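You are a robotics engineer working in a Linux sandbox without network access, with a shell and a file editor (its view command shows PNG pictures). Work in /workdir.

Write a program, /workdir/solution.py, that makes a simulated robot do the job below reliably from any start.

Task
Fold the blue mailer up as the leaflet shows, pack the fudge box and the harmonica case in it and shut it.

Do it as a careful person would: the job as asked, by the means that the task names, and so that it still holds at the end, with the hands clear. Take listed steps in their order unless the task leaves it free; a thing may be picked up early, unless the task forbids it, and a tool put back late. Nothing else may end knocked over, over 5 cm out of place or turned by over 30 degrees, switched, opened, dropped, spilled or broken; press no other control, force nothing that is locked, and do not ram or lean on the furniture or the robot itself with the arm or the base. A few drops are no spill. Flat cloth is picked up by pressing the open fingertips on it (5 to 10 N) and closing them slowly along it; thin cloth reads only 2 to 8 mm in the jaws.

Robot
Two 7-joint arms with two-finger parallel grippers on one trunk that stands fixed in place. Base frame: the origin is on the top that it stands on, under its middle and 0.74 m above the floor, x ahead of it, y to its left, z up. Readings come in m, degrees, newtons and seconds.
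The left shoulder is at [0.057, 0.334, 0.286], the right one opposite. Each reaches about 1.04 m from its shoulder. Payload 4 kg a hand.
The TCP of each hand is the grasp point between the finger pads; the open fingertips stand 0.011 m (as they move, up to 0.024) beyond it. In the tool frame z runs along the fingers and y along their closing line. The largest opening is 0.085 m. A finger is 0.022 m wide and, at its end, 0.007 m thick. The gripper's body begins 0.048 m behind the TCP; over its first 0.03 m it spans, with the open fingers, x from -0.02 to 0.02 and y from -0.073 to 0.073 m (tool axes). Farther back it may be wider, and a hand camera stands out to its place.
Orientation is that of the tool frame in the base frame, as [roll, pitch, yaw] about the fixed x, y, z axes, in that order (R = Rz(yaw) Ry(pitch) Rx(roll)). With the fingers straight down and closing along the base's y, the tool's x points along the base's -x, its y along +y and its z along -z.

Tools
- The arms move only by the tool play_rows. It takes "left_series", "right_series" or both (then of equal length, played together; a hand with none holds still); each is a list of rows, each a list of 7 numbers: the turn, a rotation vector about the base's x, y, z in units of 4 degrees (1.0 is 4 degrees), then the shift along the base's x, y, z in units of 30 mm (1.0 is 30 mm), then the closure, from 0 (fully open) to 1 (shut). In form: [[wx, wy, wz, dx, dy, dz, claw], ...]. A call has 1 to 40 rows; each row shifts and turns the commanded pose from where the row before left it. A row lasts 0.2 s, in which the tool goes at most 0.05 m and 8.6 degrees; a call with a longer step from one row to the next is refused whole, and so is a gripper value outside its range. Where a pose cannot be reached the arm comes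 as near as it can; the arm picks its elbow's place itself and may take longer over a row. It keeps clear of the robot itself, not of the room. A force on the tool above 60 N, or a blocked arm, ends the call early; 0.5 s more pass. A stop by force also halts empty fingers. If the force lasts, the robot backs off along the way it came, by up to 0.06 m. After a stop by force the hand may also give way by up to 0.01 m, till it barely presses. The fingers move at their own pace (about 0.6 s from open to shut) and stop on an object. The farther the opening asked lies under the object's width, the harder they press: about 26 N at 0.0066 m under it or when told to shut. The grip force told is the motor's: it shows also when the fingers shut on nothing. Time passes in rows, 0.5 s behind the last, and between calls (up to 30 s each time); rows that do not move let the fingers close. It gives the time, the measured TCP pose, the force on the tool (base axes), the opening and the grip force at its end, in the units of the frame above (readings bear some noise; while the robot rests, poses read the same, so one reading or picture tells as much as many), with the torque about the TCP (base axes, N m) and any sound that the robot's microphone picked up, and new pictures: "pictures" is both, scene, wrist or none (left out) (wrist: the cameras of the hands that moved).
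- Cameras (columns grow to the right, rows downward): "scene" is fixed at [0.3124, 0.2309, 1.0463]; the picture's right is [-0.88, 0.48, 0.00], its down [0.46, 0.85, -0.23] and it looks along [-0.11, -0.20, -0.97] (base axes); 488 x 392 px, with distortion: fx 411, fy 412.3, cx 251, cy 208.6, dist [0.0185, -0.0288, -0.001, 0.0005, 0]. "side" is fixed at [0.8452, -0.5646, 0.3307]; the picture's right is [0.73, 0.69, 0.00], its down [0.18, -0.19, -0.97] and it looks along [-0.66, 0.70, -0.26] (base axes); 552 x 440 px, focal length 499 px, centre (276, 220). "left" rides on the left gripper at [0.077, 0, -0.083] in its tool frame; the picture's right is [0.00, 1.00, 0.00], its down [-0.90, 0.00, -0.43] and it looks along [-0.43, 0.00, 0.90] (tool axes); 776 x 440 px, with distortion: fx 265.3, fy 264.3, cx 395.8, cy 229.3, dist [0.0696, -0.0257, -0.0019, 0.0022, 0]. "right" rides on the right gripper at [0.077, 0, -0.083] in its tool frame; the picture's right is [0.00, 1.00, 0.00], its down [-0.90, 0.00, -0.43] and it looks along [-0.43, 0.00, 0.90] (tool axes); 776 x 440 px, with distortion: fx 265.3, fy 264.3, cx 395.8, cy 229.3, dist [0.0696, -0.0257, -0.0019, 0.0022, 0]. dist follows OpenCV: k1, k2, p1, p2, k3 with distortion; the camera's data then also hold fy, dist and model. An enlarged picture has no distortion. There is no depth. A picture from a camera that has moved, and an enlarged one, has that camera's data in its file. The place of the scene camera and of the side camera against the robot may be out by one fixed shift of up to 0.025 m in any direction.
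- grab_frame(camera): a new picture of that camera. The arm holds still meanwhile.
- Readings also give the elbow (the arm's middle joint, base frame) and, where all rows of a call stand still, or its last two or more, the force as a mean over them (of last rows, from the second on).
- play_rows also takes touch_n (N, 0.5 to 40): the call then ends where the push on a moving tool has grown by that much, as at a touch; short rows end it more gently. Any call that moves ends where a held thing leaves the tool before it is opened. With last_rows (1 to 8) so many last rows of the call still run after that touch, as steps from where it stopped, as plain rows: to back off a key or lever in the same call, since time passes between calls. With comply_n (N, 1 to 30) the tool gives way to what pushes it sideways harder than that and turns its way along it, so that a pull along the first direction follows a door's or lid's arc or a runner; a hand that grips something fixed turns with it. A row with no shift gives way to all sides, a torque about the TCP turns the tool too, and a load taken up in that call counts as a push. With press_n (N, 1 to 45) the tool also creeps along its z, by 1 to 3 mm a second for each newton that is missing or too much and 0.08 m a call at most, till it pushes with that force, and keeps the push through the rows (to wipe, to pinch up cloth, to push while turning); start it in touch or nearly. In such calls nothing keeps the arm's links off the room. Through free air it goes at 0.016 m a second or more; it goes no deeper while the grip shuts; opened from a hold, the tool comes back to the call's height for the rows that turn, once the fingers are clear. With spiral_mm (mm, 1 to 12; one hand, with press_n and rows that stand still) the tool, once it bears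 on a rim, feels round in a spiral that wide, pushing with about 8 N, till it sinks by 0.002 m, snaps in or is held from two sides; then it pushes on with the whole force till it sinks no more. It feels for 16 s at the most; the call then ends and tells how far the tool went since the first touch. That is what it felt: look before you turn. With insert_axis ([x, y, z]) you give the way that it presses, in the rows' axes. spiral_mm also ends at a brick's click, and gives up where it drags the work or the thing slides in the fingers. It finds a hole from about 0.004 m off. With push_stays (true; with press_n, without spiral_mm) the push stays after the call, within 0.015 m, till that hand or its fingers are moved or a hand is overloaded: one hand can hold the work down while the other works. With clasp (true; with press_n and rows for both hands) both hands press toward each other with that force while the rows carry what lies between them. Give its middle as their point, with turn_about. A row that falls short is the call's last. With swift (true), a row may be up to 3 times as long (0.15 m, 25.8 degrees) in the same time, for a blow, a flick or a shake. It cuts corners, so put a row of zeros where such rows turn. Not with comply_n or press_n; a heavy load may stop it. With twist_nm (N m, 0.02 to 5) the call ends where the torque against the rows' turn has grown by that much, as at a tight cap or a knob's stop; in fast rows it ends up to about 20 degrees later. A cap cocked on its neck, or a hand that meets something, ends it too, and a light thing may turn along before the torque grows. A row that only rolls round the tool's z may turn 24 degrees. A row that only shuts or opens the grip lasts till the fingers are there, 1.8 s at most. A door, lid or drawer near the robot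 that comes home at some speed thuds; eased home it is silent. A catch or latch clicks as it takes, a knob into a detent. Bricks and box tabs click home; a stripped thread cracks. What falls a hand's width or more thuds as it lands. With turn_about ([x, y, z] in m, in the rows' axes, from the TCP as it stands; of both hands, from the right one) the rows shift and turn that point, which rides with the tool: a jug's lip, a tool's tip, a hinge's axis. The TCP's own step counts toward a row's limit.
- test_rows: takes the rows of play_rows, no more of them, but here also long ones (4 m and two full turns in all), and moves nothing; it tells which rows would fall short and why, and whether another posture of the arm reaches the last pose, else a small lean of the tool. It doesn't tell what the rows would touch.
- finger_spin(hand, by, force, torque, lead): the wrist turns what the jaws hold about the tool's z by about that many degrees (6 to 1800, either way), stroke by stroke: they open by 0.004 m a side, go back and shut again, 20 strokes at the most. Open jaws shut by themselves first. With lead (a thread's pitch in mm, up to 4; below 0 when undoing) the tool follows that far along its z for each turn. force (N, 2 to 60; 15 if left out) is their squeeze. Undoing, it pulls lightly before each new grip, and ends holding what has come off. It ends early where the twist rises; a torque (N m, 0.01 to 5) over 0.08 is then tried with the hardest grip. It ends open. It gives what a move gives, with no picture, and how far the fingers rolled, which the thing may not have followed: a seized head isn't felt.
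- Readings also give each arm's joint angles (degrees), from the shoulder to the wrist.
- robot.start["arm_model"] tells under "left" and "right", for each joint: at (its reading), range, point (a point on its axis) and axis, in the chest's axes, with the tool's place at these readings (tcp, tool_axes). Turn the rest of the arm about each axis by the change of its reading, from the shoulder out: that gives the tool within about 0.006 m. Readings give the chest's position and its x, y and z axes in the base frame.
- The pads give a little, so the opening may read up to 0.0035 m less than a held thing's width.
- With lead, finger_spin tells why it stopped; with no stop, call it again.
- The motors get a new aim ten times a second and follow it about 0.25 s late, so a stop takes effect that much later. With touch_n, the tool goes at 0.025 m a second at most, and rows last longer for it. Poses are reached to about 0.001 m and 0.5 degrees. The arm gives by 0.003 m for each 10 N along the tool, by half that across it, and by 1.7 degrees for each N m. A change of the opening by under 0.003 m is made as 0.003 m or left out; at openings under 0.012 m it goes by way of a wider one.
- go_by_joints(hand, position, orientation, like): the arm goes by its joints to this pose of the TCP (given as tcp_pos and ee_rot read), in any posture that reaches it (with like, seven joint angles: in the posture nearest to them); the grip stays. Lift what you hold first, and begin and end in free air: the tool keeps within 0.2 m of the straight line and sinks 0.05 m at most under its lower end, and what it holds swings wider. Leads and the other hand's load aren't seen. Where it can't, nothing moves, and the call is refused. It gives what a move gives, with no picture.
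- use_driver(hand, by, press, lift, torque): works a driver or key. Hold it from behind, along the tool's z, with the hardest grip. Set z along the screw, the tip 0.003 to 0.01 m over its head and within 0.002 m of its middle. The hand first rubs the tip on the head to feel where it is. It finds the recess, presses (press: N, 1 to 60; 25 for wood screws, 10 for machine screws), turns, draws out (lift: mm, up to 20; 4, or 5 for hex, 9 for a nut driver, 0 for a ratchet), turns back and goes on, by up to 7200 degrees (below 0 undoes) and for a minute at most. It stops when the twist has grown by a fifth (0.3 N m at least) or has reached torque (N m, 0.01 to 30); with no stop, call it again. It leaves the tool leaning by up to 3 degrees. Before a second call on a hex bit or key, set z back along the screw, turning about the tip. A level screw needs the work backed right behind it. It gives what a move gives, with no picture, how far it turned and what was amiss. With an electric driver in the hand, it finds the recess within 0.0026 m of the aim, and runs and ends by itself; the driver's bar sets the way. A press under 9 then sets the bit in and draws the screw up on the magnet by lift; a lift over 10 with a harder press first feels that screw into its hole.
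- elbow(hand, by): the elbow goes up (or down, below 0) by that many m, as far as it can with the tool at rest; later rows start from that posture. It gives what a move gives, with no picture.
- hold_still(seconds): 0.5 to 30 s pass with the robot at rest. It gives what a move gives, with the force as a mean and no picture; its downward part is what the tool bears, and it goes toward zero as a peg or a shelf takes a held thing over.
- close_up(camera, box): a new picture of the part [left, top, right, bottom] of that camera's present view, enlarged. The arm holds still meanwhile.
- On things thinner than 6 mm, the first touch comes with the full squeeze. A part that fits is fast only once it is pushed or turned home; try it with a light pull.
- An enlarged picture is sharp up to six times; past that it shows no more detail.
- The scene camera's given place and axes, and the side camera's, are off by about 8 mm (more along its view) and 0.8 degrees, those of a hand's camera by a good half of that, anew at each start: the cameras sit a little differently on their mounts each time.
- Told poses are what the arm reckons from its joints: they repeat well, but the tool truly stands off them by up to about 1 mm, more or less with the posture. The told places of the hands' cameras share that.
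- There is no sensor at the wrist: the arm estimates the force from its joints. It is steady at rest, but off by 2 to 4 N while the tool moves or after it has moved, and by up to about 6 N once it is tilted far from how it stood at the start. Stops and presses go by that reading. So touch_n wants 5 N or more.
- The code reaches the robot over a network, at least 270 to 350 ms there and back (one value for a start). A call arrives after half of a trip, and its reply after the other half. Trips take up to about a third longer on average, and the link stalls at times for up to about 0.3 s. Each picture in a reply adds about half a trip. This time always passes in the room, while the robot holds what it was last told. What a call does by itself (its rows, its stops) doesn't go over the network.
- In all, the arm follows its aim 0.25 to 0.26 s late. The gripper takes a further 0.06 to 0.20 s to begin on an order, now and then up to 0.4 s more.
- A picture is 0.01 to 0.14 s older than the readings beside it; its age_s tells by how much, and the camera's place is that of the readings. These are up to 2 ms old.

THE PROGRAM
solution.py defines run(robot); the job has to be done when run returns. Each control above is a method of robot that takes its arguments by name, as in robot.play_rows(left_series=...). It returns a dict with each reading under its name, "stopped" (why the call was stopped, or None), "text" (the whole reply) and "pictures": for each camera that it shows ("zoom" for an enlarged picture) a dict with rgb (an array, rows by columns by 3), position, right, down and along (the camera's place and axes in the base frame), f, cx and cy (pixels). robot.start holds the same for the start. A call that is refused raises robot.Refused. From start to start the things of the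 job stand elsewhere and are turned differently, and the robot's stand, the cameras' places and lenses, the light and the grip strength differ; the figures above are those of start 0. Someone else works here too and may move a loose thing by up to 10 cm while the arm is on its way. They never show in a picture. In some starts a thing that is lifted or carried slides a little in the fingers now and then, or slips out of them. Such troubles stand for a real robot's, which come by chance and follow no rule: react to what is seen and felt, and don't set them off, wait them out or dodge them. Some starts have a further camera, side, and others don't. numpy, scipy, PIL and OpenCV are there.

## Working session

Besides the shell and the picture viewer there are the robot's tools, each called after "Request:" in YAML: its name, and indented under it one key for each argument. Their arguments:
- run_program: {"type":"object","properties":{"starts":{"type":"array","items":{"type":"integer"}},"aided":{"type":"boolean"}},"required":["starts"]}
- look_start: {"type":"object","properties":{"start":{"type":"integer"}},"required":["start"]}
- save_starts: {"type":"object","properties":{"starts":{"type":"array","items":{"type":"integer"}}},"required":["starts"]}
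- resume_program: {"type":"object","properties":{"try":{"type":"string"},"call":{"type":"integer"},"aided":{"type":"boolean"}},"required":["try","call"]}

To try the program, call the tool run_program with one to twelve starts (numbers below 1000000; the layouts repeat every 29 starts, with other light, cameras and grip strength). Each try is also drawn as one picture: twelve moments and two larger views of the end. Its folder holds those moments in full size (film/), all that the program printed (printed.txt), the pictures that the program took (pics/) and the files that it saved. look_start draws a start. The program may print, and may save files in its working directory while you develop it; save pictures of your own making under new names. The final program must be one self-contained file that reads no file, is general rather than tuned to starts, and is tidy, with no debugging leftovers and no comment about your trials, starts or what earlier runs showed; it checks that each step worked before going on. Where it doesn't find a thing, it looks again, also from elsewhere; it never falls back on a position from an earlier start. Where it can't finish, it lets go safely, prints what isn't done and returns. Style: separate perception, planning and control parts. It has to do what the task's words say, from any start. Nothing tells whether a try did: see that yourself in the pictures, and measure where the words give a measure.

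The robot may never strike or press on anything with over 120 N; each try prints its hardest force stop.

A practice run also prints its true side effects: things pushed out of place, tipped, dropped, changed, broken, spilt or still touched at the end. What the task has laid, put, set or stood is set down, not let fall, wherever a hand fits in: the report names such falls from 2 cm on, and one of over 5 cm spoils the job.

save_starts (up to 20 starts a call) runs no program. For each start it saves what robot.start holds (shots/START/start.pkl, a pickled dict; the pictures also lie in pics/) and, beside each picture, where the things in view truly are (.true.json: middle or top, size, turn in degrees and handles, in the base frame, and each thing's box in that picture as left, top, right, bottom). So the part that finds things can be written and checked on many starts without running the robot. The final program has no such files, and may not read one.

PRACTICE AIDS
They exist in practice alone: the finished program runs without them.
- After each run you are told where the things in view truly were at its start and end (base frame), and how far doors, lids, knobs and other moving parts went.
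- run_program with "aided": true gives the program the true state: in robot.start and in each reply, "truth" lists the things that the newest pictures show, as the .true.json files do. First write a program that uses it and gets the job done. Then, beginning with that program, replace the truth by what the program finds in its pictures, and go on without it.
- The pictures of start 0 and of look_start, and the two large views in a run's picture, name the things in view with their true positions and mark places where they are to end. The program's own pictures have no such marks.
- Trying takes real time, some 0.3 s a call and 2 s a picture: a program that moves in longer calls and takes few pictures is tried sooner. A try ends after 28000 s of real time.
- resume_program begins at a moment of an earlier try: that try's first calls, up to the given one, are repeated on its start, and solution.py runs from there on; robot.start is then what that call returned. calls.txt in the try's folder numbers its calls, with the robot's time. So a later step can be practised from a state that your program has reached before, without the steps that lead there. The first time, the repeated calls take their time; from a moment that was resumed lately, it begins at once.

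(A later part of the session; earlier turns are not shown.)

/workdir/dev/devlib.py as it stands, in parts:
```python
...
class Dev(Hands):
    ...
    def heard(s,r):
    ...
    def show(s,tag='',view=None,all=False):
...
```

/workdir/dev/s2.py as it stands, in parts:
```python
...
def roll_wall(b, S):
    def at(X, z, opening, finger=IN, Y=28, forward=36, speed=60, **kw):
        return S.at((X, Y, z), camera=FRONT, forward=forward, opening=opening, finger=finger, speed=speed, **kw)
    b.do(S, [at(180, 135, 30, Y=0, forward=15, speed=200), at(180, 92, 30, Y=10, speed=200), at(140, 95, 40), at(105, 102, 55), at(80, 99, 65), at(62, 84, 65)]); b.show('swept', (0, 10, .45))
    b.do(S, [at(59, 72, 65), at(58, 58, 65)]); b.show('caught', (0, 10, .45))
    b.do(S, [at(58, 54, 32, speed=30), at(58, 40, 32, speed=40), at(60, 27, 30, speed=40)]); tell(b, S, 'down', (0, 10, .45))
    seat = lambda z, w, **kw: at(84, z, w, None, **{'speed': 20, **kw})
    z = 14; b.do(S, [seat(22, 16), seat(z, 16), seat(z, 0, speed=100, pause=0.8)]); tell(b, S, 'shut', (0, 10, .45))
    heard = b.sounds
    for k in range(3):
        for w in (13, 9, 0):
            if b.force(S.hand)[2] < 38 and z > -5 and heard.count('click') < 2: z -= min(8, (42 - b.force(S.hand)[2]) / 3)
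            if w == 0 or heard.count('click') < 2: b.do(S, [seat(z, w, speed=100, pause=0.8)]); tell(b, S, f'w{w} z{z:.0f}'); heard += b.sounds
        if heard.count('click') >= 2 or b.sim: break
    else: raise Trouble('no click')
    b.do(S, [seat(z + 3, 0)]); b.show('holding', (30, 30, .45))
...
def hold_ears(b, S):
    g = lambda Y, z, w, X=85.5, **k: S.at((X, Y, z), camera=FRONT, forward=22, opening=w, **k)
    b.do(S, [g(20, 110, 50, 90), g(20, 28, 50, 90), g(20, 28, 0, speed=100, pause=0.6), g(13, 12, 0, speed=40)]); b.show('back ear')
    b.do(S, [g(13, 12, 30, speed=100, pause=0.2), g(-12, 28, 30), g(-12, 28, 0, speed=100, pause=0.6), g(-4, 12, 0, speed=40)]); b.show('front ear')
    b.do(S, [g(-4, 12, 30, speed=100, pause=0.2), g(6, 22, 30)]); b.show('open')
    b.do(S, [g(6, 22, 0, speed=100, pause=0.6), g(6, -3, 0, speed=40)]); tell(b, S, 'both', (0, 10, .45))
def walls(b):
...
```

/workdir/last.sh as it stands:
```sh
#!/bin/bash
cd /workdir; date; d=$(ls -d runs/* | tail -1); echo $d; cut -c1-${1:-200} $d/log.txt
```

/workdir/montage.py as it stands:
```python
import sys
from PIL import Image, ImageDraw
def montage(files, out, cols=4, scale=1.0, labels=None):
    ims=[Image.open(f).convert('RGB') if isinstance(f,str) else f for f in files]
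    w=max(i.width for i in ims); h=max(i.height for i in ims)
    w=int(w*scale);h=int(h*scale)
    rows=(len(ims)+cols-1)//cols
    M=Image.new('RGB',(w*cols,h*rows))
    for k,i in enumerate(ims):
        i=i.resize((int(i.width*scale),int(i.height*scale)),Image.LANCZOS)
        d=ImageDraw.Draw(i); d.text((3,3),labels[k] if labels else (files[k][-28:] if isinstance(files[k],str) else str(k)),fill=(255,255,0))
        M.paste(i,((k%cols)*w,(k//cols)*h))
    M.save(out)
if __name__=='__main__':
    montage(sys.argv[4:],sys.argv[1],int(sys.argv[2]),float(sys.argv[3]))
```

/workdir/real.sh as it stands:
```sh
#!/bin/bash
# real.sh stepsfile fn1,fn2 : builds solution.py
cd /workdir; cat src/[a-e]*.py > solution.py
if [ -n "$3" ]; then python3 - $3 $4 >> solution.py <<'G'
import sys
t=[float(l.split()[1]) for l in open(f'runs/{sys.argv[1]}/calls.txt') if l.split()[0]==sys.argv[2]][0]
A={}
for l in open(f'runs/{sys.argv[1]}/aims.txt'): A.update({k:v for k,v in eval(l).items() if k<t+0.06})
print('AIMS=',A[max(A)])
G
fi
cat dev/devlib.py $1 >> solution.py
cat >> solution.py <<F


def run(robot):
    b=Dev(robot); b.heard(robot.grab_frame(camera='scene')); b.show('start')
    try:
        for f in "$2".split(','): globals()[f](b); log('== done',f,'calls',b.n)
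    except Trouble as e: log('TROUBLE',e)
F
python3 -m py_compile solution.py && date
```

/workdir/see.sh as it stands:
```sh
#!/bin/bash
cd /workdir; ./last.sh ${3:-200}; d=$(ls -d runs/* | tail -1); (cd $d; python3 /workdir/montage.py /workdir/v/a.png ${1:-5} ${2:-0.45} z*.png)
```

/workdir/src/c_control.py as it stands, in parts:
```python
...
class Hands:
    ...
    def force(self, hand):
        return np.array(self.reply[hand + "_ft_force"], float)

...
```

```bash
cd /workdir; ./see.sh 5 0.5
```

```text
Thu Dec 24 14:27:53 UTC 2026
runs/042_start12
aims restored
start t=198 M=273,9,2/90/0 BW=72 LBE=87 LFE=85 RBE=86 RFE=89 l[3,0,30] r[1,1,-2]
   STOP stopped in row 3 (left hand): the held thing left the tool; the commanded pose is now the 
reseat t=202 M=273,9,2/90/0 FW=71 l[-2,1,30] r[0,1,-2]
== done reseat calls 6
back ear t=207 M=273,9,2/90/0 BW=87 LBE=90 l[-2,0,29] r[-3,2,10]
front ear t=212 M=273,9,2/90/0 BW=79 FW=88 LBE=87 LFE=90 l[-2,0,29] r[2,3,8]
open t=216 M=273,9,2/90/0 FW=83 LFE=85 l[-2,0,29] r[0,1,-2]
both t=219 M=273,9,2/90/0 BW=93 FW=93 LBE=90 LFE=90 l[-2,0,29] r[0,-1,29]
     opening 0.0027 grip 29.9 tcp [ 0.2773 -0.0757  0.032 ]
   STOP stopped in row 3 (left hand): the held thing left the tool; the commanded pose is now the 
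swapped t=223 M=273,9,2/90/0  l[0,0,0] r[0,-1,30]
65 t=230 M=273,9,2/90/0 RIW=58 RWT=5 l[-1,6,11] r[0,-2,31]
let go t=232 M=273,9,2/90/0 RIW=27 RWT=0 l[2,-1,1] r[0,-2,30]
90 t=235 M=273,9,2/90/0 RIW=68 ROW=8 RWT=12 l[2,1,0] r[0,-2,31]
pinched t=239 M=273,9,2/90/0 RIW=72 RWT=10 l[1,-3,0] r[0,-1,30]
raised t=244 M=273,4,3/91/1 LBE=94 LFE=94 LOW=2 RBE=89 RIW=10 RLW=-3 ROW=83 RWT=-4 l[2,2,-3] r[-1,-7,26]
free t=248 M=273,6,2/91/0 RIW=34 RLW=2 ROW=40 RWT=1 l[2,-1,-2] r[0,-3,22]
swept t=253 M=273,6,2/90/0 RIW=78 RLW=-3 ROW=83 RWT=12 l[3,1,3] r[1,-4,25]
caught t=255 M=273,6,2/90/0 RIW=118 RLW=2 ROW=85 l[2,-1,5] r[0,-4,24]
down t=258 M=273,6,2/90/0 LBE=92 RIW=137 RLW=8 ROW=88 RWT=0 l[0,1,53] r[1,-4,24]
     opening 0.0336 grip 17.4 tcp [0.2592 0.0813 0.0663]
shut t=262 M=273,6,2/90/0 LFE=92 RIW=122 RLW=2 ROW=90 RWT=57 l[4,-5,13] r[1,-4,24]
     opening 0.0093 grip 34.7 tcp [0.2599 0.0911 0.0379]
w13 z6 t=264 M=273,6,2/90/0 RIW=106 RWT=70 l[1,-2,30] r[1,-4,25]
     opening 0.0141 grip 3.0 tcp [0.2604 0.0901 0.0358]
w9 z2 t=266 M=273,6,2/90/0  l[0,-1,40] r[0,-4,24]
     opening 0.0129 grip 14.7 tcp [0.2607 0.09   0.0355]
w0 z2 t=269 M=273,6,2/90/0 RIW=110 l[3,1,43] r[0,-4,23]
     opening 0.0096 grip 34.3 tcp [0.2606 0.0914 0.0355]
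w13 z2 t=271 M=273,6,2/90/0  l[1,1,37] r[0,-4,24]
     opening 0.0132 grip 0.0 tcp [0.2613 0.0911 0.0351]
w9 z0 t=273 M=273,7,2/90/0  l[1,0,39] r[0,-4,22]
     opening 0.0105 grip 5.0 tcp [0.2612 0.0911 0.0351]
w0 z0 t=276 M=273,7,2/90/0  l[1,2,42] r[0,-3,22]
     opening 0.0096 grip 28.4 tcp [0.2614 0.0915 0.035 ]
w13 z0 t=278 M=273,7,2/90/0 LOW=0 RIW=108 l[0,1,42] r[-1,-3,22]
     opening 0.0132 grip 0.1 tcp [0.2614 0.0914 0.0349]
w9 z0 t=281 M=273,7,2/90/0  l[1,1,39] r[0,-3,23]
     opening 0.0099 grip 4.2 tcp [0.2616 0.0913 0.0348]
w0 z0 t=283 M=273,7,2/90/0 RIW=106 RWT=75 l[1,1,41] r[0,-3,22]
     opening 0.0096 grip 29.7 tcp [0.2616 0.0918 0.0343]
TROUBLE no click
```

```bash
cd /workdir; python3 - <<'E'
s=open('/workdir/dev/s2.py').read()
s=s.replace("g(6, 22, 30)]); b.show('open')","g(6, 12, 30, speed=60)]); b.show('open')").replace("[g(6, 22, 0, speed=100, pause=0.6), g(6, -3, 0, speed=40)]","[g(6, 12, 0, speed=100, pause=0.6), g(6, -3, 0, speed=40)]")
s=s.replace("if b.force(S.hand)[2] < 38 and z > -5 and heard.count('click') < 2: z -= min(8, (42 - b.force(S.hand)[2]) / 3)","if z > -8 and heard.count('click') < 2: z -= np.clip((40 + 5 * k + 2 * (w < 10) - b.force(S.hand)[2]) / 3, 0, 8)")
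open('/workdir/dev/s2.py','w').write(s)
E
./real.sh dev/s2.py reseat,walls,release 039_start12 70
```

```text
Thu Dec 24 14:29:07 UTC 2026
```

Request:
resume_program:
  try: "039_start12"
  call: 70
  aided: true

```text
start 12: the program ran to its end; ended at 324 s after 79 calls; force stops 0; side effects: none; picture: runs/043_start12/film.png
truly, at the start (base frame, m): blue mailer middle [0.217, -0.021, 0.002], turned 88.0 degrees; fudge box middle [0.185, -0.355, 0.011], turned 39.0 degrees; blue mailer inside top [0.213, -0.021, 0.003], turned 88.0 degrees; harmonica case middle [0.286, 0.326, 0.011], turned 147.0 degrees; blue mailer left front ear middle [0.299, -0.132, 0.002], turned to -0.0 degrees (shut 90.0, open 0.0); blue mailer right front ear middle [0.305, 0.085, 0.002], turned to -0.0 degrees (shut 90.0, open 0.0); blue mailer left inner wall middle [0.212, -0.213, 0.002], turned to 0.0 degrees (shut 90.0, open 0.0); blue mailer left wall top middle [0.213, -0.178, 0.002], turned to 0.0 degrees (shut 90.0, open 0.0); blue mailer right inner wall middle [0.223, 0.171, 0.002], turned to 0.0 degrees (shut 90.0, open 0.0); blue mailer right wall top middle [0.222, 0.136, 0.002], turned to 0.0 degrees (shut 90.0, open 0.0); blue mailer right outer wall middle [0.221, 0.1, 0.002], turned to -0.0 degrees (shut 90.0, open 0.0); blue mailer front wall middle [0.303, -0.024, 0.002], turned to 0.0 degrees (shut 90.0, open 0.0); blue mailer left outer wall middle [0.214, -0.142, 0.002], turned to -0.0 degrees (shut 90.0, open 0.0); blue mailer right back ear middle [0.135, 0.09, 0.002], turned to 0.0 degrees (shut 90.0, open 0.0); blue mailer left back ear middle [0.129, -0.127, 0.002], turned to 0.0 degrees (shut 90.0, open 0.0)
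truly, at the end (base frame, m): blue mailer middle [0.272, 0.01, 0.002], turned 90.0 degrees; fudge box middle [0.185, -0.355, 0.011], turned 39.0 degrees; blue mailer inside top [0.268, 0.01, 0.003], turned 90.0 degrees; harmonica case middle [0.286, 0.326, 0.011], turned 147.0 degrees; blue mailer left lid wing middle [0.215, -0.091, 0.119], turned to 0.0 degrees (shut 90.0, open 0.0); blue mailer right lid wing middle [0.214, 0.111, 0.119], turned to 0.1 degrees (shut 90.0, open 0.0); blue mailer right wall top middle [0.271, 0.095, 0.067], turned to 90.8 degrees (shut 90.0, open 0.0); blue mailer left wall top middle [0.272, -0.075, 0.067], turned to 85.6 degrees (shut 90.0, open 0.0); blue mailer right inner wall middle [0.271, 0.091, 0.034], turned to 88.6 degrees (shut 90.0, open 0.0); blue mailer left inner wall middle [0.272, -0.072, 0.035], turned to 93.8 degrees (shut 90.0, open 0.0); blue mailer right outer wall middle [0.271, 0.098, 0.034], turned to 89.6 degrees (shut 90.0, open 0.0); blue mailer left outer wall middle [0.272, -0.079, 0.034], turned to 89.6 degrees (shut 90.0, open 0.0); blue mailer right front ear middle [0.302, 0.095, 0.033], turned to 89.5 degrees (shut 90.0, open 0.0); blue mailer lid middle [0.215, 0.01, 0.119], turned to -0.7 degrees (shut 90.0, open 0.0); blue mailer left front ear middle [0.303, -0.075, 0.033], turned to 89.5 degrees (shut 90.0, open 0.0); blue mailer right back ear middle [0.24, 0.095, 0.033], turned to 89.5 degrees (shut 90.0, open 0.0)
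truly, parts that move: blue mailer left front ear turns from 90 (shut) to 0 (open) degrees: -0 at the start, -0 to 90.7 on the way, 89.5 at the end; blue mailer right front ear turns from 90 (shut) to 0 (open) degrees: -0 at the start, -0 to 90.1 on the way, 89.5 at the end; blue mailer left inner wall turns from 90 (shut) to 0 (open) degrees: 0 at the start, 0 to 139.4 on the way, 93.8 at the end; blue mailer left wall top turns from 90 (shut) to 0 (open) degrees: 0 at the start, -3.1 to 86.7 on the way, 85.6 at the end; blue mailer right inner wall turns from 90 (shut) to 0 (open) degrees: 0 at the start, 0 to 138.9 on the way, 88.6 at the end; blue mailer right wall top turns from 90 (shut) to 0 (open) degrees: 0 at the start, -3.1 to 92 on the way, 90.8 at the end; blue mailer right outer wall turns from 90 (shut) to 0 (open) degrees: -0 at the start, -0.1 to 90.4 on the way, 89.6 at the end; blue mailer front wall turns from 90 (shut) to 0 (open) degrees: 0 at the start, 0 to 88.6 on the way, 88.5 at the end
```

```bash
cd /workdir; ./see.sh 5 0.5
```

```text
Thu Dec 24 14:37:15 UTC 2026
runs/043_start12
aims restored
start t=198 M=273,9,2/90/0 BW=72 LBE=87 LFE=85 RBE=86 RFE=89 l[3,0,30] r[1,1,-2]
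   STOP stopped in row 3 (left hand): the held thing left the tool; the commanded pose is now the 
reseat t=202 M=273,9,2/90/0 FW=71 l[-2,1,30] r[0,1,-2]
== done reseat calls 6
back ear t=207 M=273,9,2/90/0 BW=87 LBE=90 l[-2,0,29] r[-3,2,10]
front ear t=212 M=273,9,2/90/0 BW=79 FW=88 LBE=87 LFE=90 l[-2,0,29] r[2,3,8]
open t=216 M=273,9,2/90/0 FW=83 LFE=85 l[-2,0,29] r[1,2,-1]
both t=219 M=273,9,2/90/0 BW=86 FW=88 LBE=90 LFE=90 l[-2,0,29] r[1,0,22]
     opening 0.0027 grip 29.9 tcp [ 0.277  -0.0756  0.0288]
   STOP stopped in row 3 (left hand): the held thing left the tool; the commanded pose is now the 
swapped t=222 M=274,9,2/90/0  l[1,0,0] r[1,1,24]
65 t=229 M=273,8,2/90/0 RIW=57 RWT=5 l[0,7,9] r[1,0,25]
let go t=231 M=273,8,2/90/0 RIW=26 RWT=0 l[2,-1,2] r[2,0,25]
90 t=235 M=274,8,2/90/0 RIW=67 ROW=9 RWT=12 l[2,1,-1] r[1,0,24]
pinched t=238 M=274,8,2/90/0 RIW=71 RWT=10 l[1,-5,0] r[1,0,25]
raised t=244 M=274,9,4/90/2 LOW=2 RBE=89 RIW=5 ROW=87 RWT=-3 l[2,1,-3] r[0,-1,25]
free t=247 M=274,9,2/90/0 LOW=0 RIW=28 ROW=45 RWT=1 l[1,0,-1] r[0,2,24]
swept t=252 M=274,9,2/90/0 RIW=68 ROW=90 RWT=13 l[4,2,3] r[0,2,23]
caught t=254 M=274,9,2/90/0 RIW=117 ROW=86 RWT=10 l[4,-2,3] r[1,2,26]
down t=258 M=274,9,2/90/0 RIW=139 ROW=90 RWT=14 l[2,1,7] r[0,1,26]
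     opening 0.0303 grip 2.0 tcp [0.2598 0.084  0.0474]
shut t=261 M=274,9,2/90/0 RIW=121 RWT=58 l[4,1,15] r[0,2,25]
     opening 0.0093 grip 34.7 tcp [0.2601 0.0939 0.0382]
   TXT heard: click, click
w13 z6 t=264 M=274,9,2/90/0 RIW=92 RWT=89 l[2,1,25] r[0,1,24]
     opening 0.0132 grip 1.0 tcp [0.2606 0.092  0.0341]
w0 z6 t=266 M=274,9,2/90/0  l[3,4,25] r[0,1,25]
     opening 0.0096 grip 34.9 tcp [0.2608 0.094  0.0341]
holding t=268 M=274,9,2/90/0  l[4,4,19] r[0,1,24]
swapped t=272 M=273,6,3/90/1 LBE=87 LFE=85 l[2,0,19] r[1,3,-3]
65 t=279 M=272,9,2/91/0 BW=87 LIW=50 LOW=6 LWT=10 l[1,7,23] r[2,0,1]
let go t=281 M=272,7,2/90/0 LIW=24 LOW=-0 LWT=1 l[2,0,12] r[0,0,-1]
90 t=284 M=272,6,2/90/0 LIW=66 LOW=10 LWT=12 l[1,-1,11] r[0,-1,0]
pinched t=288 M=272,8,2/90/0 LIW=69 LWT=10 l[1,2,20] r[0,2,-1]
raised t=294 M=272,7,5/90/3 LFE=89 LIW=3 LOW=88 LWT=-3 RIW=90 RWT=90 l[1,2,19] r[1,-2,-5]
free t=297 M=272,5,3/90/1 LIW=26 LOW=45 LWT=1 l[2,-2,23] r[0,2,-1]
swept t=302 M=271,6,2/90/0 LBE=90 LIW=70 LOW=90 LWT=13 l[3,-5,17] r[0,0,0]
caught t=304 M=272,5,2/90/0 LIW=114 LOW=86 LWT=10 l[0,-2,25] r[0,3,2]
down t=308 M=272,8,2/90/0 LIW=139 LOW=90 LWT=14 l[4,0,20] r[0,0,3]
     opening 0.0303 grip 2.4 tcp [ 0.2591 -0.0674  0.0469]
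   STOP stopped in row 7 (right hand): the held thing left the tool; the commanded pose is now the
shut t=312 M=273,8,2/90/0 LIW=111 LWT=69 RIW=89 RWT=92 l[4,2,16] r[0,-2,7]
     opening 0.0093 grip 34.6 tcp [ 0.2594 -0.0772  0.037 ]
   TXT heard: click, click
w13 z6 t=315 M=273,8,2/90/0 LIW=95 LWT=86 l[2,3,20] r[0,-2,22]
     opening 0.0132 grip 0.0 tcp [ 0.2601 -0.0758  0.0342]
w0 z6 t=317 M=273,8,2/90/0  l[4,2,15] r[0,-4,22]
     opening 0.0096 grip 34.8 tcp [ 0.2601 -0.077   0.0344]
holding t=318 M=273,8,2/90/0  l[3,2,15] r[1,-3,14]
== done walls calls 75
released t=323 M=272,10,2/90/0 LFE=90 LIW=94 LOW=90 LWT=86 RBE=90 RFE=90 RIW=89 ROW=90 RWT=91 l[3,0,0] r[0,2,-2]
== done release calls 79
```

```bash
cd /workdir && ls && cat real.sh see.sh && wc -l src/* dev/* rep/* && ls runs | tail -8
```

```text
__pycache__
dev
join.py
last.sh
mk.sh
montage.py
pics
real.sh
rep
runs
see.sh
shots
solution.py
src
start0
v
#!/bin/bash
# real.sh stepsfile fn1,fn2 : builds solution.py
cd /workdir; cat src/[a-e]*.py > solution.py
if [ -n "$3" ]; then python3 - $3 $4 >> solution.py <<'G'
import sys
t=[float(l.split()[1]) for l in open(f'runs/{sys.argv[1]}/calls.txt') if l.split()[0]==sys.argv[2]][0]
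A={}
for l in open(f'runs/{sys.argv[1]}/aims.txt'): A.update({k:v for k,v in eval(l).items() if k<t+0.06})
print('AIMS=',A[max(A)])
G
fi
cat dev/devlib.py $1 >> solution.py
cat >> solution.py <<F


def run(robot):
    b=Dev(robot); b.heard(robot.grab_frame(camera='scene')); b.show('start')
    try:
        for f in "$2".split(','): globals()[f](b); log('== done',f,'calls',b.n)
    except Trouble as e: log('TROUBLE',e)
F
python3 -m py_compile solution.py && date
#!/bin/bash
cd /workdir; ./last.sh ${3:-200}; d=$(ls -d runs/* | tail -1); (cd $d; python3 /workdir/montage.py /workdir/v/a.png ${1:-5} ${2:-0.45} z*.png)
    33 src/a_head.py
   128 src/c_control.py
    26 src/d_frame.py
    61 dev/devlib.py
    18 dev/e1.py
    15 dev/e10.py
    14 dev/e11.py
    25 dev/e2.py
    22 dev/e3.py
    32 dev/e4.py
     5 dev/e5.py
    36 dev/e6.py
    19 dev/e7.py
    22 dev/e8.py
    15 dev/e9.py
    80 dev/lib0.py
    89 dev/s1.py
   153 dev/s2.py
    10 dev/t1.py
    26 dev/t2.py
    14 dev/vis0.py
    75 dev/x.py
    26 dev/x1.py
    18 dev/x2.py
    22 rep/go.py
     7 rep/k1.pkl
     9 rep/k2.pkl
     9 rep/k3.pkl
    11 rep/k4.pkl
    13 rep/k5.pkl
    39 rep/kin.py
   227 rep/sim.py
  1299 total
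037_start12
038_start12
039_start12
039_start2
040_start12
041_start12
042_start12
043_start12
```

```bash
cd /workdir && cat src/a_head.py src/c_control.py src/d_frame.py dev/devlib.py
```

```text
import re

import numpy as np
import cv2
from scipy.spatial.transform import Rotation

MM = 0.001
HANDS = ("left", "right")


class Trouble(Exception):
    """The job cannot go on."""


def vec(*values):
    return np.array(values, float)


def unit(v):
    v = np.asarray(v, float)
    return v / np.linalg.norm(v)


def sin(degrees):
    return np.sin(np.radians(degrees))


def cos(degrees):
    return np.cos(np.radians(degrees))


def turn(axis, degrees):
    return Rotation.from_rotvec(unit(axis) * np.radians(degrees)).as_matrix()


# ---------------------------------------------------------------- control
MAX_OPENING = 0.085
SHOULDER = {"left": vec(0.057, 0.334, 0.286), "right": vec(0.057, -0.334, 0.286)}


def tip_reach(opening):
    """How far the fingertips stand beyond the TCP at this opening."""
    return -0.033 + np.sqrt(0.0575 ** 2 - (opening / 2 - 0.0055) ** 2)


class Pose:
    """A waypoint of one hand: TCP, tool axes, opening, speed (m/s) to it and a pause (s) at it."""

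    def __init__(self, p, axes, opening, speed=0.2, pause=0.0):
        self.p, self.axes, self.opening, self.speed, self.pause = np.asarray(p, float), axes, opening, speed, pause

    def shifted(self, by, **changes):
        fields = dict(p=self.p + by, axes=self.axes, opening=self.opening, speed=self.speed, pause=0.0)
        return Pose(**{**fields, **changes})

    def lowest(self):
        """Height of the lowest corner of the fingertips."""
        x, y, z = self.axes[2]
        return self.p[2] + z * tip_reach(self.opening) - abs(x) * 0.011 - abs(y) * (self.opening / 2 + 0.007)

    def at_height(self, z, **changes):
        return self.shifted(vec(0, 0, z - self.lowest()), **changes)


def bearing(v):
    return np.degrees(np.arctan2(v[1], v[0]))


def wrap(degrees):
    return (degrees + 180) % 360 - 180


def wrist_roll(hand, pose):
    """Where the hand's camera points, seen from the shoulder; the last joint ends near 180 degrees."""
    return wrap(bearing(pose.axes[:, 0]) - bearing(pose.p - 0.3 * pose.axes[:, 2] - SHOULDER[hand]))


def heading(hand, pose):
    """The camera's bearing, counted on so that it never leads across the last joint's stop."""
    return bearing(pose.p - 0.3 * pose.axes[:, 2] - SHOULDER[hand]) + wrist_roll(hand, pose)


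class Hands:
    """Plays waypoints on both arms and keeps track of what they were last told."""

    def __init__(self, robot):
        self.robot, self.reply, self.aim, self.sounds = robot, robot.start, {}, ""
        for hand in HANDS:
            self.aim[hand] = self.measured(hand)
            if self.aim[hand].opening < 0.004:
                self.aim[hand].opening = 0.0

    def measured(self, hand):
        axes = Rotation.from_euler("xyz", self.reply[hand + "_ee_rot"], degrees=True).as_matrix()
        return Pose(self.reply[hand + "_tcp_pos"], axes, float(np.clip(self.reply[hand + "_opening"], 0, MAX_OPENING)))

    def force(self, hand):
        return np.array(self.reply[hand + "_ft_force"], float)

    def resync(self, hand):
        now = self.measured(hand)
        self.aim[hand] = Pose(now.p, now.axes, self.aim[hand].opening)

    @staticmethod
    def steps(hand, start, path):
        """The poses that the hand passes, one for each row."""
        steps = []
        for goal in path:
            shift, widening = goal.p - start.p, goal.opening - start.opening
            spin = np.degrees(Rotation.from_matrix(goal.axes @ start.axes.T).as_rotvec())
            if abs(spin[2]) > 60 and abs(heading(hand, goal) - heading(hand, start) - spin[2]) > 180:
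                spin -= 360 * unit(spin)
            count = max(np.linalg.norm(shift) / min(0.2 * goal.speed, 0.049), np.linalg.norm(spin) / 8.4,
                        abs(widening) / min(0.2 * goal.speed, 0.03))
            count = max(1, int(np.ceil(count - 1e-6)))
            for part in np.arange(1, count + 1) / count:
                axes = Rotation.from_rotvec(np.radians(spin * part)).as_matrix() @ start.axes
                steps.append(Pose(start.p + shift * part, axes, start.opening + widening * part))
            steps += steps[-1:] * int(round(goal.pause / 0.2))
            start = goal
        return steps

    @staticmethod
    def row(before, after):
        spin = np.degrees(Rotation.from_matrix(after.axes @ before.axes.T).as_rotvec())
        return [*(spin / 4).tolist(), *((after.p - before.p) / 0.03).tolist(), float(np.clip(1 - after.opening / MAX_OPENING, 0, 1))]

    def move(self, left=None, right=None, carrying=False, **options):
        """Both hands always get rows, so that a hand which presses keeps its push. Returns whether the paths were played."""
        paths = {hand: path or [self.aim[hand].shifted(0)] for hand, path in zip(HANDS, (left, right))}
        self.sounds = ""
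        while True:
            steps = {hand: self.steps(hand, self.aim[hand], paths[hand]) for hand in HANDS}
            length = max(len(poses) for poses in steps.values())
            played, series = min(length, 40), {}
            for hand, poses in steps.items():
                poses += poses[-1:] * (length - len(poses))
                series[hand + "_series"] = [self.row(*pair) for pair in zip([self.aim[hand]] + poses, poses[:played])]
                self.aim[hand] = poses[played - 1].shifted(0, speed=0.2)
            self.reply = self.robot.play_rows(**series, **options)
            self.sounds += " ".join(re.findall(r"heard: (.*)", self.reply["text"])) + " "
            self.heard(self.reply)
            stopped = self.reply["stopped"]
            if stopped or "out of reach" in self.reply["text"]:
                for hand in HANDS:
                    self.resync(hand)
                if not stopped or "left the tool" not in stopped or carrying:
                    return False
                played = min(int(re.search(r"row (\d+)", stopped).group(1)), length - 1)
            elif played == length:
                return True
            paths = {hand: [pose.shifted(0, speed=1.0) for pose in steps[hand][played:]] for hand in HANDS}

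    def heard(self, reply):
        pass

    def go_by_joints(self, hand, goal, like):
        angles = Rotation.from_matrix(goal.axes).as_euler("xyz", degrees=True)
        self.reply = self.robot.go_by_joints(hand=hand, position=goal.p.tolist(), orientation=angles.tolist(), like=list(like))
        self.aim[hand] = Pose(goal.p, goal.axes, self.aim[hand].opening)
        self.resync("left" if hand == "right" else "right")


# ---------------------------------------------------------------- planning
FRONT, BACK, OUT, IN = vec(0, -1, 0), vec(0, 1, 0), vec(1, 0, 0), vec(-1, 0, 0)


class Side:
    """Waypoints in the mailer's frame (mm: x outward on this side, y toward the lid, z up) for this side's hand."""

    def __init__(self, place, sign):
        self.origin = vec(place[0], place[1], 0)
        self.axes = turn((0, 0, 1), place[2]) @ np.diag([sign, 1.0, 1.0])
        self.hand = "left" if sign > 0 else "right"

    def point(self, p):
        return self.origin + self.axes @ np.asarray(p, float) * MM

    def at(self, p, camera=FRONT, forward=0.0, outward=0.0, opening=0.0, finger=None, speed=200, pause=0.0):
        """The tool leans by the given angles; its tips' middle, or the pad edge of the finger on side `finger`, is at p."""
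        lean = turn(OUT, forward) @ turn(BACK, outward)
        z, x = self.axes @ lean @ vec(0, 0, -1), self.axes @ lean @ unit(camera)
        axes = np.column_stack([x, np.cross(z, x), z])
        offset = vec(0, 0, tip_reach(opening * MM))
        if finger is not None:
            offset[1] = np.sign(axes[:, 1] @ self.axes @ finger) * opening * MM / 2
        return Pose(self.point(p) - axes @ offset, axes, opening * MM, speed * MM, pause)


# ---- development harness
import builtins
AIMS=globals().get('AIMS')
from PIL import Image
np.set_printoptions(precision=4, suppress=True, linewidth=200)
def log(*a):
    with open('log.txt','a') as f: builtins.print(*a,file=f)
class Dev(Hands):
    def __init__(s,robot):
        Hands.__init__(s,robot); s.truth={}; s.seen=[]; s.n=0; s.sim=type(robot).__name__=='Sim'; s.shots=[]; s.cam='side' if s.sim or 'side' in robot.start['pictures'] or AIMS and not globals().get('NOSIDE') else 'scene'; s.heard(robot.start); s.prev={}
    def heard(s,r):
        s.n+=1; t=r.get('truth')
        if not s.sim and 'time' in r:
            if s.n==1 and r['time']>1 and AIMS: s.aim={h:Pose(np.array(a[0]),np.array(a[1]),a[2]) for h,a in AIMS.items()}; log('aims restored')
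            with open('aims.txt','a') as f: builtins.print({r['time']:{h:(a.p.tolist(),a.axes.tolist(),float(a.opening)) for h,a in s.aim.items()}},file=f)
        if t:
            t=t['things'] if isinstance(t,dict) else t
            for x in t: s.truth[x['name'].replace('blue mailer ','')]=x
            s.seen=[x['name'].replace('blue mailer ','') for x in t]
        ex=[l for l in r.get('text','').split('\n') if l and not l.startswith(('time:','left_','right_','chest ','left joints','right joints','stopped in','stops so far'))]
        if ex and s.n>1 and 'left_tcp_pos' in r: log('   TXT',' / '.join(ex)[:300])
        if r.get('stopped'):
            log('   STOP',r['stopped'][:90])
            if 'force' in r['stopped'] and not P.get('go_on'): s.reply=r; P['go_on']=1; s.show('stopped',(30,30,.45),all=True); raise Trouble('force stop')
    def place(s):
        m=s.truth['blue mailer']; return (m['centre'][0],m['centre'][1],m['yaw'])
    def sides(s,place=None): place=place or s.place(); return Side(place,1),Side(place,-1)
    def do(s,side,path,other=None,**kw):
        o='left' if side.hand=='right' else 'right'; return s.move(**{side.hand:path,o:other},**kw)
    def show(s,tag='',view=None,all=False):
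        if not s.sim:
            if view: s.snap(tag,half=(view[2] if isinstance(view,tuple) and len(view)>2 else 0.36)*0.45)
            else: s.heard(s.robot.grab_frame(camera=s.cam))
        m=s.truth['blue mailer']; ab=lambda n:''.join(w[0] for w in n.split()).upper() if ' ' in n else n
        A={ab(n):s.truth[n]['now'] for n in sorted(s.seen) if 'now' in s.truth[n]}
        ch={k:v for k,v in A.items() if abs(v-s.prev.get(k,0))>1.4 or (all and abs(v)>1.4)}; s.prev.update(ch)
        F=' '.join(h[0]+str(np.round(s.force(h)).astype(int).tolist()).replace(' ','') for h in HANDS)
        log(f"{tag} t={s.reply['time']:.0f} M={','.join(str(round(x*1000)) for x in m['centre'])}/{m['yaw']:.0f}/{m.get('tilt')} "+' '.join(f'{k}={v:.0f}' for k,v in ch.items()),F)
        if s.sim:
            r=s.robot
            log('      ',' '.join(f'{k}={v:.0f}' for k,v in r.touch.items()),'| !',' '.join(f'{k}={v:.0f}' for k,v in r.warn.items()),'|',' '.join(f'{n}:{a:.0f}..{c:.0f}' for n,a,c in zip(r.names,r.lo,r.hi) if n in P.get('span',()) and c-a>4)); r.reset_log()
            for v in ([view] if isinstance(view,tuple) else view or []): s.shots.append((tag,r.draw(*v)))
    def snap(s,tag,cam=None,half=0.17,at=(0,0,70)):
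        cam=cam or s.cam
        if not hasattr(s,'cams'): s.cams={}
        if cam not in s.cams: s.cams[cam]=s.robot.grab_frame(camera=cam)['pictures'][cam]
        p=s.cams[cam]; d=Side(s.place(),1).point(at)-p['position']; z=d@p['along']; u=p['cx']+p['f']*(d@p['right'])/z; v=p['cy']+p['f']*(d@p['down'])/z; h=p['f']*half/z
        H,W=p['rgb'].shape[:2]; box=[int(max(0,u-h)),int(max(0,v-h*0.8)),int(min(W,u+h)),int(min(H,v+h*0.8))]
        r=s.robot.close_up(camera=cam,box=box); s.heard(r); s.shots.append(0); Image.fromarray(r['pictures']['zoom']['rgb']).save(f'z{len(s.shots):02d}_{tag}.png'.replace(' ','_'))
    def joints(s):
        log('   q',[np.round(s.reply[h+'_joint angles']).astype(int).tolist() for h in HANDS])
P=globals().get('P',{})
def park(b):
    """Both hands to a known posture."""
    L,R=Side((0.24,0,90),1),Side((0.24,0,90),-1)
    for S in (L,R):
        q=b.reply[S.hand+'_joint angles']; goal=S.at((200,-90,200),camera=IN,opening=85)
        if abs(q[2])>100 or abs(q[0])>90: b.go_by_joints(S.hand,goal,[20,15,-10,110,5,55,20])
    b.move(left=[L.at((170,-80,190),camera=FRONT,opening=85)],right=[R.at((170,-80,190),camera=FRONT,opening=85)]); b.joints()
```

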